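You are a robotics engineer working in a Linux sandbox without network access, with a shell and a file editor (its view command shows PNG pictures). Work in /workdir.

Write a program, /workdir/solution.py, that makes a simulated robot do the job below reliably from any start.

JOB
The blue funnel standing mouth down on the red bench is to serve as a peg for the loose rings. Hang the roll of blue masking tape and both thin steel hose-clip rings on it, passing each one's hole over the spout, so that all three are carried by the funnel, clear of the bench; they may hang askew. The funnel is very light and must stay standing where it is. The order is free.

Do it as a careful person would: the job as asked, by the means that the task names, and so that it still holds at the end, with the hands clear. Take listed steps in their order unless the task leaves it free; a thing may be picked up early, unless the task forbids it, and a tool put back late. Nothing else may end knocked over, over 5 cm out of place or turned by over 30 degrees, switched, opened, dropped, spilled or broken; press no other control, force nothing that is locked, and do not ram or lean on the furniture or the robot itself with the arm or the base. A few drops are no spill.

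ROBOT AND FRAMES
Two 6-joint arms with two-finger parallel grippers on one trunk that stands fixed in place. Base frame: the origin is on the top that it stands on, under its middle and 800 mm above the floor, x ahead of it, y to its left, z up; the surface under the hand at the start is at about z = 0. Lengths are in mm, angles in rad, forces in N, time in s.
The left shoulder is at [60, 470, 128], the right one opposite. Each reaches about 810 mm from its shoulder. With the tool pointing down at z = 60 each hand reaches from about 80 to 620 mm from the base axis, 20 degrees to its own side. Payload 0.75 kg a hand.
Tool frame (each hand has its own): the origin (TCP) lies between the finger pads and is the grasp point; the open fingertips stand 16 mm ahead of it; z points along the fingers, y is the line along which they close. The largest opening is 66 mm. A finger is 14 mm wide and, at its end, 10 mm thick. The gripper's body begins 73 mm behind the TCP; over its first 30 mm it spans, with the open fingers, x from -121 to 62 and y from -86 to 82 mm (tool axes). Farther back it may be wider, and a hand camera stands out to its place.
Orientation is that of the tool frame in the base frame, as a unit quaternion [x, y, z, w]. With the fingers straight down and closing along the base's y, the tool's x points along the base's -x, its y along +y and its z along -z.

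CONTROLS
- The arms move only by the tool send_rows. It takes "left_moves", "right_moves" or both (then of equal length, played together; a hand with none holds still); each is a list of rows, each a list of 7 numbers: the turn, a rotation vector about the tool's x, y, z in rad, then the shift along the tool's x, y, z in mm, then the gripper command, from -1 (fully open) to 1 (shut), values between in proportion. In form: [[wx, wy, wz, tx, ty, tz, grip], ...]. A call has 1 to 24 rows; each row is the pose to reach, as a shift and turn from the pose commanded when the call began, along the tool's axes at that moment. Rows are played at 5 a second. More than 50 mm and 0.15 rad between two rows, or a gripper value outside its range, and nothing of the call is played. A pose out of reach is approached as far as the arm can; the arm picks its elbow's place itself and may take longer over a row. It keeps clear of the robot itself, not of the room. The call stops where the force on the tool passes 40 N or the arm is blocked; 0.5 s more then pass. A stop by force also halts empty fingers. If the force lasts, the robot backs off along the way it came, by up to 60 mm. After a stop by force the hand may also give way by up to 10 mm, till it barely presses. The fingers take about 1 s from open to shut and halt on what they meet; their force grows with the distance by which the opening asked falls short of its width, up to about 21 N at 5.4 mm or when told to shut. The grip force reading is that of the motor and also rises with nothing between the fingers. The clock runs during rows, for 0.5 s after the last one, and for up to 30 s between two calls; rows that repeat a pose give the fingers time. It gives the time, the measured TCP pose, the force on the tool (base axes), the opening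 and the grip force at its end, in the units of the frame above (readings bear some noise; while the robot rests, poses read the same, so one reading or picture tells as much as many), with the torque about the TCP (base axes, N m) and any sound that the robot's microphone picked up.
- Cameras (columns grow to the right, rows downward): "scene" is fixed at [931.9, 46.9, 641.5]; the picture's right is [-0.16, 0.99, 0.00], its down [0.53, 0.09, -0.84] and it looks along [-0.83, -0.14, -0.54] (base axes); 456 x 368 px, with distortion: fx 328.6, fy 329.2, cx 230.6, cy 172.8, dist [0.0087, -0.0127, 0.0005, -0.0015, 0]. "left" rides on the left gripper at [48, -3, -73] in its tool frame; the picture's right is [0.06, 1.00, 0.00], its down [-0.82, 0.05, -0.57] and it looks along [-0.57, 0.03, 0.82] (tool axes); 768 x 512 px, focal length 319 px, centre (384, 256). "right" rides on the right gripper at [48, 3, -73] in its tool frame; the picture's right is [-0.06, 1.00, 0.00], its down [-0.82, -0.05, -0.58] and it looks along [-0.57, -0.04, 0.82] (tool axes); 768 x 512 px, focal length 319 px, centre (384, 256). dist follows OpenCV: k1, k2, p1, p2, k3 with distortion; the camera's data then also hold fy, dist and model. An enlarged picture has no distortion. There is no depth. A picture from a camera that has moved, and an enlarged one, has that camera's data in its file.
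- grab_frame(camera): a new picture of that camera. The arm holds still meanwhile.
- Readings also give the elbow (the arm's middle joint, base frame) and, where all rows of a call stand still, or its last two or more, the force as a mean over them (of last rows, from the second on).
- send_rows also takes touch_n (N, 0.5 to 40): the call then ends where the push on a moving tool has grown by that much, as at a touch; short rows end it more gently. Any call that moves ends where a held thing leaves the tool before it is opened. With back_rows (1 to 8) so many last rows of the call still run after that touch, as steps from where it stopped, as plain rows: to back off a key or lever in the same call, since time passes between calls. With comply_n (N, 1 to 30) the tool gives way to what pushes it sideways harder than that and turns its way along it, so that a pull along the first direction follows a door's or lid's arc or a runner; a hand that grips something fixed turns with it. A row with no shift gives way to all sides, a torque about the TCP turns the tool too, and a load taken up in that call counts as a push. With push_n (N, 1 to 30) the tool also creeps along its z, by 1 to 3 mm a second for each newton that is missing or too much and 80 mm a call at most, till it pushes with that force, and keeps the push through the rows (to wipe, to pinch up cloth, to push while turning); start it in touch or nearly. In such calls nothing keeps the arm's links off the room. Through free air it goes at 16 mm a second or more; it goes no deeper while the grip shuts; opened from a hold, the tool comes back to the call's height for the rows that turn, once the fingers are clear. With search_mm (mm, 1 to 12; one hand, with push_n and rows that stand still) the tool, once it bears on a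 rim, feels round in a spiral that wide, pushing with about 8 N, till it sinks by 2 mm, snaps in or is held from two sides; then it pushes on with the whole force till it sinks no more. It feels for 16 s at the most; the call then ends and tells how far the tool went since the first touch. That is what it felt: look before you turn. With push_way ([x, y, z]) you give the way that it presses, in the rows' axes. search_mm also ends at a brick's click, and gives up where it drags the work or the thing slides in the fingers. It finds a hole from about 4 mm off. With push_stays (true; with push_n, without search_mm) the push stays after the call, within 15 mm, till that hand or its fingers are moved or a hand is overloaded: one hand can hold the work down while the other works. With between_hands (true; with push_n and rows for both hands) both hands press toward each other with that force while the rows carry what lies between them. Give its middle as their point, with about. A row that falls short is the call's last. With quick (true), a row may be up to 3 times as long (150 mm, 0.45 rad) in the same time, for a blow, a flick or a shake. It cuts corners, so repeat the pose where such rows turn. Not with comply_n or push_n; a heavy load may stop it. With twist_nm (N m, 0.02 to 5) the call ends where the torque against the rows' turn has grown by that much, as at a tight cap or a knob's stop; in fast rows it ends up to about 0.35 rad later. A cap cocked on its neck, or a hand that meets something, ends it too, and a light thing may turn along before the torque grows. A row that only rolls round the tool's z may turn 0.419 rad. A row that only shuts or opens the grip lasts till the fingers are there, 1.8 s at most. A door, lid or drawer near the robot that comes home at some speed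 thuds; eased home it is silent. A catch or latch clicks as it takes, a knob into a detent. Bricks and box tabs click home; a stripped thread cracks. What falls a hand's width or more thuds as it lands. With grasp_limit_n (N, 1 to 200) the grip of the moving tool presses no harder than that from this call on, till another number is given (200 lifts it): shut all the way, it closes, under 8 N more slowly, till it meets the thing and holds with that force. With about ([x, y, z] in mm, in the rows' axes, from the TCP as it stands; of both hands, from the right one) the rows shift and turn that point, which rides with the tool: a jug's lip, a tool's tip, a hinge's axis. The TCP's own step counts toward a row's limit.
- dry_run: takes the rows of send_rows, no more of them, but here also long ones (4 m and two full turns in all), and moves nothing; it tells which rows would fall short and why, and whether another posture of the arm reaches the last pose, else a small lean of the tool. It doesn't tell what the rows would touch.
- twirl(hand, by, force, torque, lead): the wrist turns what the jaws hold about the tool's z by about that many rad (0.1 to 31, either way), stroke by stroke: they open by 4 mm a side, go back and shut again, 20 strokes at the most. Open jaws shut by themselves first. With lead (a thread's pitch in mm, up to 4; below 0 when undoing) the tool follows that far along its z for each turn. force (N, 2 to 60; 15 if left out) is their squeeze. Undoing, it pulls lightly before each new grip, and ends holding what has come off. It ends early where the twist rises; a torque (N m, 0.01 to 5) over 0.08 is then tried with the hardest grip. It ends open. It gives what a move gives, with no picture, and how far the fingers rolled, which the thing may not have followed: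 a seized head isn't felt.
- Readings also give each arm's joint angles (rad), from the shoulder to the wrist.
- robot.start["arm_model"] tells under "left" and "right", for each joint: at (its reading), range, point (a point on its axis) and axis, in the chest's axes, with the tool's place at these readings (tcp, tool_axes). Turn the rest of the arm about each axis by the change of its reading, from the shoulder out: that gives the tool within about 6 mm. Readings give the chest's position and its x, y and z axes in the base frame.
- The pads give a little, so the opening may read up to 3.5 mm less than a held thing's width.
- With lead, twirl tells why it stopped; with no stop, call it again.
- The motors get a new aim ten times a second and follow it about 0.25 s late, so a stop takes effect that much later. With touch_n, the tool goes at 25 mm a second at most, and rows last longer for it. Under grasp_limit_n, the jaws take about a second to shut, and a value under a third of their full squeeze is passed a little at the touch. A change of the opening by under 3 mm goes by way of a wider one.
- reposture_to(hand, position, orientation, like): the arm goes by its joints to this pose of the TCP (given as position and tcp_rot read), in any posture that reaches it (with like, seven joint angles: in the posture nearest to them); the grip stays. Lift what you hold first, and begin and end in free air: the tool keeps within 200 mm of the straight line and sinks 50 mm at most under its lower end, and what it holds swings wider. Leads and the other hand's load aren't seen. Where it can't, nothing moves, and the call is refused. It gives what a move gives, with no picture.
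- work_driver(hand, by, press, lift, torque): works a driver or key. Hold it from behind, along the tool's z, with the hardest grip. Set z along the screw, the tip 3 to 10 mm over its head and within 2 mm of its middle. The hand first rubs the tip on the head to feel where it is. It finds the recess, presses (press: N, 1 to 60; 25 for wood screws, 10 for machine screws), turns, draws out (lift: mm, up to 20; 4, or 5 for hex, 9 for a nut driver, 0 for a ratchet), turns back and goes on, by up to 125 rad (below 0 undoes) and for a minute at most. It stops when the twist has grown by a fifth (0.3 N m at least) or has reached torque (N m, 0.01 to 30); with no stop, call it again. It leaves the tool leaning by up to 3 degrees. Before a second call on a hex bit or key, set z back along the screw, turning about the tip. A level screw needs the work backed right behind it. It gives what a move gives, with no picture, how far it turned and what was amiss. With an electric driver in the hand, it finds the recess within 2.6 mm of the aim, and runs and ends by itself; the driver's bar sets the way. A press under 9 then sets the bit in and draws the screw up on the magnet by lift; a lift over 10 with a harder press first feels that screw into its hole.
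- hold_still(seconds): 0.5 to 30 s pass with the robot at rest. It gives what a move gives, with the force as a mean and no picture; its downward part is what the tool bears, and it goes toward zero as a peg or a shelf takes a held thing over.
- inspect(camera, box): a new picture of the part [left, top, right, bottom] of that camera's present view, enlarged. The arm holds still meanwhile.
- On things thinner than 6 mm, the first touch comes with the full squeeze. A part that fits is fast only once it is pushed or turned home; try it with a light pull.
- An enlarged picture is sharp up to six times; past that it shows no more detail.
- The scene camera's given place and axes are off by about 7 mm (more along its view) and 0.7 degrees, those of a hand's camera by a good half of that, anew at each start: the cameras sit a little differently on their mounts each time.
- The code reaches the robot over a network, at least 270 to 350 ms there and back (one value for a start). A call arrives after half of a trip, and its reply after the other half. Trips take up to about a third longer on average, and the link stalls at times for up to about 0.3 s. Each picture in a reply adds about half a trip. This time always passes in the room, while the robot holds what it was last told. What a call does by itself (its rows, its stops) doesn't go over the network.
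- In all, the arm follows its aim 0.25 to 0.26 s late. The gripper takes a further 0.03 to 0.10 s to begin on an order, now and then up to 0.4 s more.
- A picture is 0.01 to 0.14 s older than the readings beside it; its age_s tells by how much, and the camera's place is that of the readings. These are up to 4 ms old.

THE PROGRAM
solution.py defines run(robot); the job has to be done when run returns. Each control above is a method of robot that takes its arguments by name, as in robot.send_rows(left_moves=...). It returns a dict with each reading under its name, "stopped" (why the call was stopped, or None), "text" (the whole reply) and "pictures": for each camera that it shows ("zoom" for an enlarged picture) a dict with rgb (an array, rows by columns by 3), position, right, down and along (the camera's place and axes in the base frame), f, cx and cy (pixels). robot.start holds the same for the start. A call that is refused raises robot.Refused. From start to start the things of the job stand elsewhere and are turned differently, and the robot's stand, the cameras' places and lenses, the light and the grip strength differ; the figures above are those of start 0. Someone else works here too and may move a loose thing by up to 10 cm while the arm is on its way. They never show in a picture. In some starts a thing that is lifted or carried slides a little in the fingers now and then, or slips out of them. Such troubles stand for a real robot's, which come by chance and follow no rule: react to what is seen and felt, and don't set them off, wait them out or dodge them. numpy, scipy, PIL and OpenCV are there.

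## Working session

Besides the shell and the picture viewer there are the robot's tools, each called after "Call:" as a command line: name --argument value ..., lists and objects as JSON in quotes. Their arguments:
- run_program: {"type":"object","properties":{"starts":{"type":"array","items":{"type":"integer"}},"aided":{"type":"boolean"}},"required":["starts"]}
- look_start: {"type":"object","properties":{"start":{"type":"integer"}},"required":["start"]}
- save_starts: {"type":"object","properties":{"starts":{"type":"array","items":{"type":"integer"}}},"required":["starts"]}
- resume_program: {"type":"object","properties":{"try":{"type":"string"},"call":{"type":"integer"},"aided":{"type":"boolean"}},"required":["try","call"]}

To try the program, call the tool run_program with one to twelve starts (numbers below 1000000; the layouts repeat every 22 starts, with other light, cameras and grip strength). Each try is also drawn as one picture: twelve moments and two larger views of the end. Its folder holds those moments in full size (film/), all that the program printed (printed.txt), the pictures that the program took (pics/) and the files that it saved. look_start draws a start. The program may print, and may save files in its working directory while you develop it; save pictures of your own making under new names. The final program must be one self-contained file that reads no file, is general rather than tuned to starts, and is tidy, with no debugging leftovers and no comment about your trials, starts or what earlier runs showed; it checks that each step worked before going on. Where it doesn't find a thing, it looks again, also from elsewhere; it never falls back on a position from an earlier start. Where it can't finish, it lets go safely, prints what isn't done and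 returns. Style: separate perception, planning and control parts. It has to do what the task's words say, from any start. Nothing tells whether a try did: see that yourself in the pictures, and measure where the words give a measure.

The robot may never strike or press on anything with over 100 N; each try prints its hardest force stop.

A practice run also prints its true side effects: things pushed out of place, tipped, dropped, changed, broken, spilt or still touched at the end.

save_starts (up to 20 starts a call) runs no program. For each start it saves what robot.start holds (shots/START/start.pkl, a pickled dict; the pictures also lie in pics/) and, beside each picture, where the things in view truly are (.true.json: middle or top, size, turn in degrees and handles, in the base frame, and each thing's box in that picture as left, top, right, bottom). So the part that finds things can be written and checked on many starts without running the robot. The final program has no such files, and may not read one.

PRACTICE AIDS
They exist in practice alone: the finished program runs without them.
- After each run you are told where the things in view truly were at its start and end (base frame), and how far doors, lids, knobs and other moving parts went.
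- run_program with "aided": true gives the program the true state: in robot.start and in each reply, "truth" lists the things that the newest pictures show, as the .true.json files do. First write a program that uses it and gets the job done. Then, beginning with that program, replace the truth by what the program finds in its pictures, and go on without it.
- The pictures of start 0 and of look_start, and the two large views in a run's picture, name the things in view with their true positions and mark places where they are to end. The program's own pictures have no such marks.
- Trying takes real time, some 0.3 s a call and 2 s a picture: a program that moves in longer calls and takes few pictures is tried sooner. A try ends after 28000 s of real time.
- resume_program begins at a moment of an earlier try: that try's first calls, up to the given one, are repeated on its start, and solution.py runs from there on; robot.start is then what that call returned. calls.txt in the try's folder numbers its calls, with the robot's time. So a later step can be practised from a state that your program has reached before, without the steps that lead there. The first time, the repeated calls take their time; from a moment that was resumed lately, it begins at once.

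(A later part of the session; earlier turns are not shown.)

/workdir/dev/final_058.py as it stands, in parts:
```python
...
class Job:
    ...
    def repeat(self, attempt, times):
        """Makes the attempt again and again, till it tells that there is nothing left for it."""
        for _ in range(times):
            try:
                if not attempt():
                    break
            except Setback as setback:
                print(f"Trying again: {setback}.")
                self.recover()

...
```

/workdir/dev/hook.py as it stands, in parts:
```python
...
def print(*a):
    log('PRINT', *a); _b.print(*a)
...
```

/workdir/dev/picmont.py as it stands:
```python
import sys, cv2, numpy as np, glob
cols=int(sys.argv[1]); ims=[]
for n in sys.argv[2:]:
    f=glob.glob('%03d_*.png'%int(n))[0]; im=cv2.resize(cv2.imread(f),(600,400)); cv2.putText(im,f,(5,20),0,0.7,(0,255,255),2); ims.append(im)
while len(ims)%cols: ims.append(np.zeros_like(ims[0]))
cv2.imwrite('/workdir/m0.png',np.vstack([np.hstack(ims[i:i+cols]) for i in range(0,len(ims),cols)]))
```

```bash
cd /workdir; sed -n 1190,1337p solution.py; sed -n 1618,1660p solution.py; sed -n 1764,1800p solution.py
```

```text
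class Hand:
    """One arm with its gripper and its camera."""

    def __init__(self, robot, side):
        self.robot, self.side = robot, side
        start = robot.start
        shoulder_on_chest = np.asarray(start["arm_model"][side]["point"][1])
        self.shoulder = start["chest position"] + shoulder_on_chest @ np.asarray(start["chest axes"])
        self.read(start)
        self.command, self.grip = self.pose, -1.0
        self.command_known = True    # no longer once the robot has changed it, or seems to have
        self.lens = View(start["pictures"][side])
        self.lens.camera = self.pose.inverse() @ self.lens.camera
        self.mount_error = None

    def read(self, reply):
        self.pose = Pose(np.asarray(reply[f"{self.side}_position"], float),
                         Rotation.from_quat(reply[f"{self.side}_tcp_rot"]).as_matrix())
        self.opening = float(reply[f"{self.side}_gripper_width"])
        self.pressing = reply[f"{self.side}_force"][2] > MAX_PUSH
        self.joint_readings = [float(angle) for angle in reply[f"{self.side}_joint angles"]]

    def rows(self, commands):
        steps = [self.command.inverse() @ command for command in commands]
        return {f"{self.side}_moves": [[*map(float, rotvec_of(step.axes)), *map(float, step.place), self.grip]
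                                       for step in steps]}

    def call(self, control, **arguments):
        try:
            return getattr(self.robot, control)(**arguments)
        except self.robot.Refused as refusal:
            raise Setback(f"{control} was refused: {refusal}") from refusal

    def send(self, commands):
        """Plays the commanded poses, in as many calls as it takes; tells whether all were in reach."""
        while commands:
            turned = [separation(self.command, command)[1] > MAX_CALL_TURN for command in commands[:MAX_ROWS]]
            count = (turned + [True]).index(True)
            reply = self.call("send_rows", **self.rows(commands[:count]))
            self.read(reply)
            self.command, commands = commands[count - 1], commands[count:]
            if reply["stopped"] or "out of reach" in reply["text"]:
                self.command, self.command_known = self.pose, False
                if reply["stopped"]:
                    raise Setback(reply["stopped"].split(";")[0])
                return False
        return True

    def restate_command(self):
        """Commands the present pose outright, so that the command is known again. In free air only."""
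        self.command_known, pose = True, self.pose
        try:
            self.read(self.robot.reposture_to(hand=self.side, position=pose.place.tolist(), like=self.joint_readings,
                                              orientation=Rotation.from_matrix(pose.axes).as_quat().tolist()))
            self.command = pose
        except self.robot.Refused:
            self.command_known = False

    def follow(self, path):
        """Takes the tool along the path; each joint's command leads by what its friction holds back."""
        joints = joints_of(self.shoulder, self.pose)
        lead = np.clip(wrap(joints_of(self.shoulder, self.command) - joints), -MAX_LEAD, MAX_LEAD)
        commands = [self.command]
        for pose in path + path[-1:]:
            goal = joints_of(self.shoulder, pose)
            way = np.where(np.abs(goal - joints) > 0.002, np.sign(goal - joints), 0)
            forward, back = friction_leads(self.shoulder, pose)
            lead = np.select([way > 0, way < 0], [np.maximum(lead, forward), np.minimum(lead, back)], lead)
            joints = np.where(way != 0, goal, joints)
            last, command = commands[-1], frames_of(self.shoulder, goal + lead)[2]
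            count = int(max(separation(last, command) / MAX_ROW)) + 1
            commands += [blend(last, command, row / count) for row in range(1, count + 1)]
        in_reach = self.send(commands[1:])
        if separation(self.pose, path[-1])[1] > MAX_SKEW:
            self.command_known = False
        return in_reach

    def play(self):
        """How far from its goal friction alone may leave the tool."""
        return MAX_SAG * max(level_distance(self.pose.place, self.shoulder), 400.0)

    def move(self, goal, step=20.0, tolerance=np.inf):
        """Goes straight there, as far as it can, and nudges the tool on while it rests farther
        off than tolerance and presses on nothing."""
        for _ in range(3):
            in_reach = self.follow(straight(self.pose, goal, step))
            shortfall = separation(self.pose, goal)[0]
            if shortfall > max(tolerance, self.play()) and in_reach:
                raise Setback(f"something is in the {self.side} hand's way")
            if shortfall <= tolerance or self.pressing or not in_reach:
                break

    def travel(self, goal, step=40.0):
        """Goes there, over whatever stands on the bench."""
        if not self.command_known:
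            self.move(raised(self.pose), step=step)
            self.restate_command()
        in_reach = self.follow(route(self.shoulder, self.pose, goal, step))
        if not in_reach and separation(self.pose, goal)[0] > 2 * self.play():
            raise Setback(f"the {self.side} hand cannot get where it should")

    def come_down(self, goal, step, tolerance):
        """Reaches the goal from straight above, since the tool may sag on a way sideways."""
        self.travel(raised(goal, goal.place[2] + 25), step=20)
        self.move(goal, step, tolerance)

    def ease_off(self):
        """Takes the pressure off a tool that bears on something; friction keeps it where it is."""
        for _ in range(5):
            if self.pressing:
                self.send([self.command.shifted(2 * UP)] * 2)

    def rise(self):
        """Draws the fingers back along their own length, then lifts them to the travel height."""
        self.move(backed_off(self.pose, float(np.clip(170 - self.pose.place[2], 0, 90))), step=12)
        self.move(raised(self.pose))

    def reachable(self, way, ends):
        """For each of the end poses, whether the arm would get there after the poses of the way."""
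        short = re.search(r"fall short: rows? ([\d, ]+)", self.call("dry_run", **self.rows(way + ends))["text"])
        rows = [int(row) for row in re.findall(r"\d+", short[1])] if short else []
        return [row not in rows and min(rows, default=np.inf) > len(way) for row in len(way) + 1 + np.arange(len(ends))]

    def way_to(self, goal):
        """A few poses along the route there."""
        path = route(self.shoulder, self.pose, goal, 400.0)
        return [path[index] for index in np.linspace(0, len(path) - 1, 7).astype(int)[1:]]

    def room_at(self, goal, way, shifts):
        """The greatest of these shifts toward its own base with which the arm would reach the goal."""
        poses = [toward(self.shoulder, goal, shift) for shift in shifts]
        return max(shifts[self.reachable(way, poses)], default=-np.inf)

    def edge_in(self, goal):
        """Goes as near to a pose by the arm's own base as the robot allows. The elbow opens in the
        last stretch, so that its friction does not leave the tool short of the command."""
        for pose in (leaned(goal, 0.1).shifted(4 * UP), goal.shifted(UP)):
            shift = self.room_at(pose, [], np.arange(-22.0, 1.0))
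            if np.isfinite(shift):
                command = toward(self.shoulder, pose, shift - 0.5)
                self.send(straight(self.command, command, 10) + [command])

    def set_opening(self, opening):
        grip = float(np.clip(1 - 2 * opening / MAX_OPENING, -1, 1))
        if grip != self.grip:
            self.grip = grip
            self.send([self.command] * 3)

    def approach(self, grasp, ring):
        """Comes down round the ring in stages, aiming anew from a picture at each; gives the ring."""
        hand, kind = self.hand, grasp.kind
        for back, slack in APPROACH:
            ring = self.look_again(kind, ring, slack)
            stage = grasp.stage(hand.shoulder, grasp.aim(hand.pose, ring), back)
            hand.move(stage, step=15 if back else 8, tolerance=2.5 + back / 10)
            if back and hand.pressing:
                raise Setback(f"the hand meets something on its way to the {kind.name}")
        for _ in range(2):
            ring = self.look_again(kind, ring, 12)
            goal = grasp.aim(hand.pose, ring)
            if separation(hand.pose, goal)[0] < 3.5 or hand.pressing and grasp.can_close(hand.pose, ring):
                break
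            if grasp.room < ARM_LAG + 4:
                hand.edge_in(goal)
            else:
                hand.move(goal.shifted(4 * UP * hand.pressing), tolerance=2.5)
        if not grasp.can_close(hand.pose, ring):
            raise Setback(f"the fingers do not get round the {kind.name}")
        hand.ease_off()
        return ring

    def pick(self, kind, ring):
        """Takes the ring off the bench, and checks how it is held."""
        self.use(self.choose_hand(kind, ring))
        hand = self.hand
        self.bench.forget(kind, ring)
        grasp, ring = self.hover_over(kind, ring)
        self.failed.append((ring.place, grasp.yaw))
        ring = self.approach(grasp, ring)
        held = hand.pose.inverse() @ ring.pose
        self.taken_from = hand.pose
        self.hold = Hold(kind, held.shifted([0.0, grasp.offset - held.place[1], 0.0]))
        hand.set_opening(kind.widths[0] - 4)
        hand.move(toward(hand.shoulder, backed_off(hand.pose, 35), min(grasp.room - 15, 0)), step=10)
        self.check_hold()
        self.failed.pop()
        if self.hold.bite < 3 and self.shallow_holds < 2:
            self.shallow_holds += 1
            raise Setback(f"the {kind.name} is held only by its edge")

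    def tip_over(self, clip):
    def let_go(self):
        hand = self.hand
        if self.hold:
            hand.set_opening(max(self.hold.kind.letting_go, hand.opening + 6))
            self.hold = None
        hand.rise()
        hand.set_opening(MAX_OPENING)

    def put_down(self):
        """Lays the held ring on a clear spot, and lets it go."""
        hand, hold = self.hand, self.hold
        near = self.taken_from.to_base(hold.middle) * FLAT
        ranked = rank_rests(hand.shoulder, hold, near, self.bench.obstacles(near, hold.kind.outer))
        rest = cheapest(ranked + [(1e3, self.taken_from)])[0]
        hand.travel(backed_off(rest, HOVER), step=30)
        hand.move(backed_off(rest, 30), step=15)
        hand.move(rest, step=10)
        self.bench.remember(hold.kind, Sighting(upright(rest.to_base(hold.middle) * FLAT), 0.5))
        self.count_due = False
        self.let_go()

    def recover(self):
        """Leaves the hand empty, open and high, whatever it was doing."""
        if self.hold and not self.holds_something():
            self.bench.losses.append(self.hand.pose.place)
        for _ in range(3):
            try:
                return self.put_down() if self.holds_something() else self.let_go()
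            except Setback as setback:
                print(f"While letting go: {setback}.")
        return self.let_go()

    def park(self):
        self.hand.travel(station(self.hand.shoulder, *PARKING))

    # ---- the whole job ------------------------------------------------------
```

```bash
cd /workdir; cat > solution.py <<'E'
def run(robot):
    print(robot.start["text"][:1500])
E
```

```text
(no output)
```

Call:
resume_program --try "058_start143" --call 122

```text
start 143: the program ran to its end; ended at 429 s after 0 calls; force stops 1, the hardest at 40 N; side effects: hose clip is still touched; picture: runs/059_start143/film.png
truly, at the start (base frame, mm): masking tape middle [270.0, 450.0, 13.0], turned -90.0 degrees; funnel middle [211.0, 253.0, 63.0], turned 97.0 degrees; hose clip middle [9.0, 233.0, 6.0], turned 29.0 degrees; hose clip middle [167.0, 431.0, 6.0], turned -43.0 degrees; pink shop rag middle [404.0, -405.0, 14.0]; wire brush middle [305.0, -515.0, 20.0], turned -86.0 degrees; parts scale tare button middle [489.0, -555.0, 19.0], slid to -0.0 (shut 0.0, open 2.0); grease brush middle [410.0, -610.0, 5.0], turned -82.0 degrees; parts scale middle [575.0, -500.0, 9.0], turned -90.0 degrees; vernier gauge middle [207.0, -501.0, 3.0], turned -87.0 degrees; vernier slider middle [213.0, -455.0, 4.0], slid to 30.0 (shut 0.0, open 150.0); measuring jug middle [605.0, -325.0, 73.0], turned -20.0 degrees; C-clamp screw middle [278.0, -277.0, 13.0], turned to 0.0 degrees (shut 0.0, open 16920.0); black charger clamp middle [497.0, 446.0, 12.0], turned 56.0 degrees; tin of brake grease middle [515.0, -230.0, 15.0], turned -80.0 degrees; red clamp lead middle [489.0, 384.0, -9.0]
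truly, at the end (base frame, mm): masking tape middle [212.0, 245.0, 47.0], turned 148.0 degrees; funnel middle [215.0, 252.0, 63.0], turned 98.0 degrees; hose clip middle [12.0, 238.0, 185.0], turned 21.0 degrees; hose clip middle [62.0, 173.0, 6.0], turned 79.0 degrees; pink shop rag middle [404.0, -405.0, 14.0]; wire brush middle [305.0, -515.0, 20.0], turned -86.0 degrees; parts scale tare button middle [489.0, -555.0, 19.0], slid to -0.0 (shut 0.0, open 2.0); grease brush middle [410.0, -610.0, 5.0], turned -82.0 degrees; parts scale middle [575.0, -500.0, 9.0], turned -90.0 degrees; vernier gauge middle [207.0, -501.0, 3.0], turned -87.0 degrees; vernier slider middle [213.0, -455.0, 4.0], slid to 30.0 (shut 0.0, open 150.0); measuring jug middle [605.0, -325.0, 73.0], turned -20.0 degrees; C-clamp screw middle [278.0, -277.0, 13.0], turned to 0.0 degrees (shut 0.0, open 16920.0); tin of brake grease middle [515.0, -230.0, 15.0], turned -80.0 degrees; black worn brake pad middle [195.0, -280.0, 5.0], turned -97.0 degrees; old rusty brake caliper piston middle [273.0, 66.0, 37.0], slid to 8.4 (shut 0.0, open 16.0)
truly, parts that move: parts scale tare button slides from 0 (shut) to 2 (open) mm: -0 at the start, -0 to -0 on the way, -0 at the end; vernier slider slides from 0 (shut) to 150 (open) mm: 30 at the start, 30 to 30 on the way, 30 at the end; C-clamp screw turns from 0 (shut) to 16920 (open) degrees: 0 at the start, 0 to 0 on the way, 0 at the end; old dirty brake caliper bleed screw turns from 0 (shut) to 90 (open) degrees: 0 at the start, 0 to 0 on the way, 0 at the end; old rusty brake caliper piston slides from 0 (shut) to 16 (open) mm: 8.4 at the start, 8.4 to 8.4 on the way, 8.4 at the end; old rusty brake caliper bleed screw turns from 0 (shut)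 to 90 (open) degrees: 0 at the start, 0 to 0 on the way, 0 at the end; black clamp lever turns from 0 (shut) to 24 (open) degrees: -0 at the start, -0 to -0 on the way, -0 at the end
time: 429.2
left_position: [23.9, 252.0, 198.7]
left_tcp_rot: [0.273, 0.959, 0.039, -0.07]
left_force: [-0.8, -2.0, -7.6]
left_wrist_torque: [-0.41, 0.17, 0.04]
left_gripper_width: 40.9
left_grip_force: 27.6
left_joint angles: [1.627, -0.384, 0.0, 2.065, 0.12, 1.569, 1.065]
left_elbow: [62.3, 524.6, 428.7]
right_position: [396.1, -469.5, 204.3]
right_tcp_rot: [-0.001, 1.0, -0.003, -0.004]
right_force: [-0.1, -0.4, -0.6]
right_wrist_torque: [0.01, -0.02, -0.01]
right_gripper_width: 65.9
right_grip_force: 0.1
right_joint angles: [0.003, -0.068, 0.0, 1.73, -0.005, 1.489, 0.003]
right_elbow: [99.6, -467.6, 434.3]
left joints allow a turn about the tool's z of: [4.014, -1.92]
chest position: [-0.1, 0.1, 128.0]
chest axes: [[1.0, 0.0, 0.0], [0.0, 1.0, 0.0], [0.0, 0.0, 1.0]]
stops so far: 1, the hardest at 40 N
```

Call:
resume_program --try "058_start143" --call 121

```text
start 143: the program ran to its end; ended at 422 s after 0 calls; force stops 1, the hardest at 40 N; side effects: none; picture: runs/060_start143/film.png
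truly, at the start (base frame, mm): masking tape middle [270.0, 450.0, 13.0], turned -90.0 degrees; funnel middle [211.0, 253.0, 63.0], turned 97.0 degrees; hose clip middle [9.0, 233.0, 6.0], turned 29.0 degrees; hose clip middle [167.0, 431.0, 6.0], turned -43.0 degrees; pink shop rag middle [404.0, -405.0, 14.0]; wire brush middle [305.0, -515.0, 20.0], turned -86.0 degrees; parts scale tare button middle [489.0, -555.0, 19.0], slid to -0.0 (shut 0.0, open 2.0); grease brush middle [410.0, -610.0, 5.0], turned -82.0 degrees; parts scale middle [575.0, -500.0, 9.0], turned -90.0 degrees; vernier gauge middle [207.0, -501.0, 3.0], turned -87.0 degrees; vernier slider middle [213.0, -455.0, 4.0], slid to 30.0 (shut 0.0, open 150.0); measuring jug middle [605.0, -325.0, 73.0], turned -20.0 degrees; C-clamp screw middle [278.0, -277.0, 13.0], turned to 0.0 degrees (shut 0.0, open 16920.0); black charger clamp middle [497.0, 446.0, 12.0], turned 56.0 degrees; tin of brake grease middle [515.0, -230.0, 15.0], turned -80.0 degrees; red clamp lead middle [489.0, 384.0, -9.0]
truly, at the end (base frame, mm): masking tape middle [212.0, 245.0, 47.0], turned 148.0 degrees; funnel middle [215.0, 252.0, 63.0], turned 98.0 degrees; hose clip middle [13.0, 237.0, 6.0], turned 21.0 degrees; hose clip middle [62.0, 173.0, 6.0], turned 79.0 degrees; pink shop rag middle [404.0, -405.0, 14.0]; wire brush middle [305.0, -515.0, 20.0], turned -86.0 degrees; parts scale tare button middle [489.0, -555.0, 19.0], slid to -0.0 (shut 0.0, open 2.0); grease brush middle [410.0, -610.0, 5.0], turned -82.0 degrees; parts scale middle [575.0, -500.0, 9.0], turned -90.0 degrees; vernier gauge middle [207.0, -501.0, 3.0], turned -87.0 degrees; vernier slider middle [213.0, -455.0, 4.0], slid to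 30.0 (shut 0.0, open 150.0); measuring jug middle [605.0, -325.0, 73.0], turned -20.0 degrees; C-clamp screw middle [278.0, -277.0, 13.0], turned to 0.0 degrees (shut 0.0, open 16920.0); old rusty brake caliper middle [274.0, 66.0, 36.0], turned -83.0 degrees; old rusty brake caliper piston middle [273.0, 66.0, 37.0], slid to 8.4 (shut 0.0, open 16.0); tin of brake grease middle [515.0, -230.0, 15.0], turned -80.0 degrees
truly, parts that move: parts scale tare button slides from 0 (shut) to 2 (open) mm: -0 at the start, -0 to -0 on the way, -0 at the end; vernier slider slides from 0 (shut) to 150 (open) mm: 30 at the start, 30 to 30 on the way, 30 at the end; C-clamp screw turns from 0 (shut) to 16920 (open) degrees: 0 at the start, 0 to 0 on the way, 0 at the end; old dirty brake caliper bleed screw turns from 0 (shut) to 90 (open) degrees: 0 at the start, 0 to 0 on the way, 0 at the end; old rusty brake caliper piston slides from 0 (shut) to 16 (open) mm: 8.4 at the start, 8.4 to 8.4 on the way, 8.4 at the end; old rusty brake caliper bleed screw turns from 0 (shut) to 90 (open) degrees: 0 at the start, 0 to 0 on the way, 0 at the end; black clamp lever turns from 0 (shut) to 24 (open) degrees: -0 at the start, -0 to -0 on the way, -0 at the end
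time: 421.5
left_position: [23.7, 250.2, 19.5]
left_tcp_rot: [0.272, 0.959, 0.037, -0.069]
left_force: [-0.5, 1.9, 0.0]
left_mean force: [5.39, 5.99, 16.67]
left_wrist_torque: [-0.4, -0.03, 0.06]
left_gripper_width: 40.7
left_grip_force: 28.1
left_joint angles: [1.627, -0.089, 0.0, 2.461, 0.155, 0.878, 0.967]
left_elbow: [56.9, 437.6, 430.7]
right_position: [396.1, -469.5, 204.3]
right_tcp_rot: [-0.001, 1.0, -0.003, -0.004]
right_force: [0.2, -0.5, -0.3]
right_mean force: [-0.4, -0.17, 0.21]
right_wrist_torque: [0.03, 0.01, -0.01]
right_gripper_width: 65.9
right_grip_force: 0.1
right_joint angles: [0.003, -0.068, 0.0, 1.73, -0.005, 1.489, 0.003]
right_elbow: [99.6, -467.6, 434.3]
left joints allow a turn about the tool's z of: [4.014, -2.094]
chest position: [-0.1, 0.1, 128.0]
chest axes: [[1.0, 0.0, 0.0], [0.0, 1.0, 0.0], [0.0, 0.0, 1.0]]
stops so far: 1, the hardest at 40 N
stopped in row 1 (left hand): the force on the tool passed its limit at 40 N (the readings are from after the stop); the commanded pose is now the measured one
```

```bash
cd /workdir; cp dev/final_058.py solution.py; md5sum solution.py runs/058_start153/solution.py; for d in runs/0[45]*_start*; do s=${d##*start}; if [ $s -ge 60 ] && [ -f $d/printed.txt ]; then b=${d#runs/}; if grep -q "Not done" $d/printed.txt; then echo "$b FAIL: $(grep 'Trying again' $d/printed.txt | sort | uniq -c | sort -rn | head -2 | sed 's/Trying again: //' | cut -c1-70 | tr -s ' ' | tr '\n' '|')"; else echo -n ""; fi; fi; done; for b in $(ls runs | grep -E '^0[45]' | cut -c1-3 | uniq); do echo -n "$b:$(ls -d runs/${b}_* | wc -l) "; done
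```

```text
cca3d4e75858b8d5a80b0ac10b91e3e4  solution.py
cca3d4e75858b8d5a80b0ac10b91e3e4  runs/058_start153/solution.py
044_start82 FAIL:  17 there is no way to take the hose clip.| 2 the hose clip is not where it was.|
045_start102 FAIL:  1 the roll of tape is not where it was.| 1 the hose clip is not where it was.|
045_start91 FAIL:  27 there is no way to take the hose clip.| 2 the hose clip is not in the fingers.|
050_start119 FAIL:  1 the hose clip is not where it was.|
051_start129 FAIL:  18 the hose clip is not where it was.| 1 stopped in row 8 (right hand): the held thing left the tool.|
051_start131 FAIL:  1 the roll of tape is not where it was.| 1 the hose clip is not where it was.|
055_start133 FAIL:  18 there is no way to take the hose clip.| 1 the roll of tape is not where it was.|
055_start138 FAIL:  18 there is no way to take the hose clip.| 1 the hose clip is not where it was.|
058_start150 FAIL:  19 there is no way to take the hose clip.| 1 the hose clip is not where it was.|
040:3 041:1 042:1 043:1 044:12 045:12 046:1 047:3 048:4 049:12 050:11 051:11 052:4 053:3 054:2 055:11 056:6 057:2 058:11 059:1 
```

```bash
cd /workdir/runs/058_start145/pics; ls | grep png | tr '\n' ' ' | sed 's/.png//g'; N=$(ls | grep png | grep -v '^000' | cut -c1-3 | sed 's/^0*//' | sed -n 12,31p | tr '\n' ' '); echo; echo $N; python3 /workdir/dev/picmont.py 5 $N
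```

```text
000_left 000_right 000_scene 002_left 003_zoom 007_left 008_zoom 011_left 012_zoom 016_left 019_left 022_left 023_zoom 026_left 029_left 033_left 039_left 040_zoom 045_zoom 047_zoom 053_left 054_zoom 057_left 059_left 063_left 067_left 068_zoom 072_zoom 075_zoom 077_zoom 081_zoom 085_zoom 089_left 092_left 096_left 099_left 103_left 115_left 116_zoom 121_zoom 123_zoom 125_zoom 128_zoom 132_zoom 140_left 144_left 145_zoom 148_left 150_left 154_left 155_zoom 159_zoom 161_zoom 163_zoom 168_zoom 171_zoom 174_left 180_zoom 188_zoom 196_zoom 198_left 200_zoom 204_left 205_zoom 209_zoom 211_zoom 213_zoom 215_zoom 218_zoom 222_left 225_zoom 231_zoom 238_zoom 241_left 242_zoom 246_zoom 248_zoom 250_zoom 254_zoom 257_zoom 262_left 265_zoom 273_zoom 280_zoom 
29 33 39 40 45 47 53 54 57 59 63 67 68 72 75 77 81 85 89 92
```

View /workdir/m0.png

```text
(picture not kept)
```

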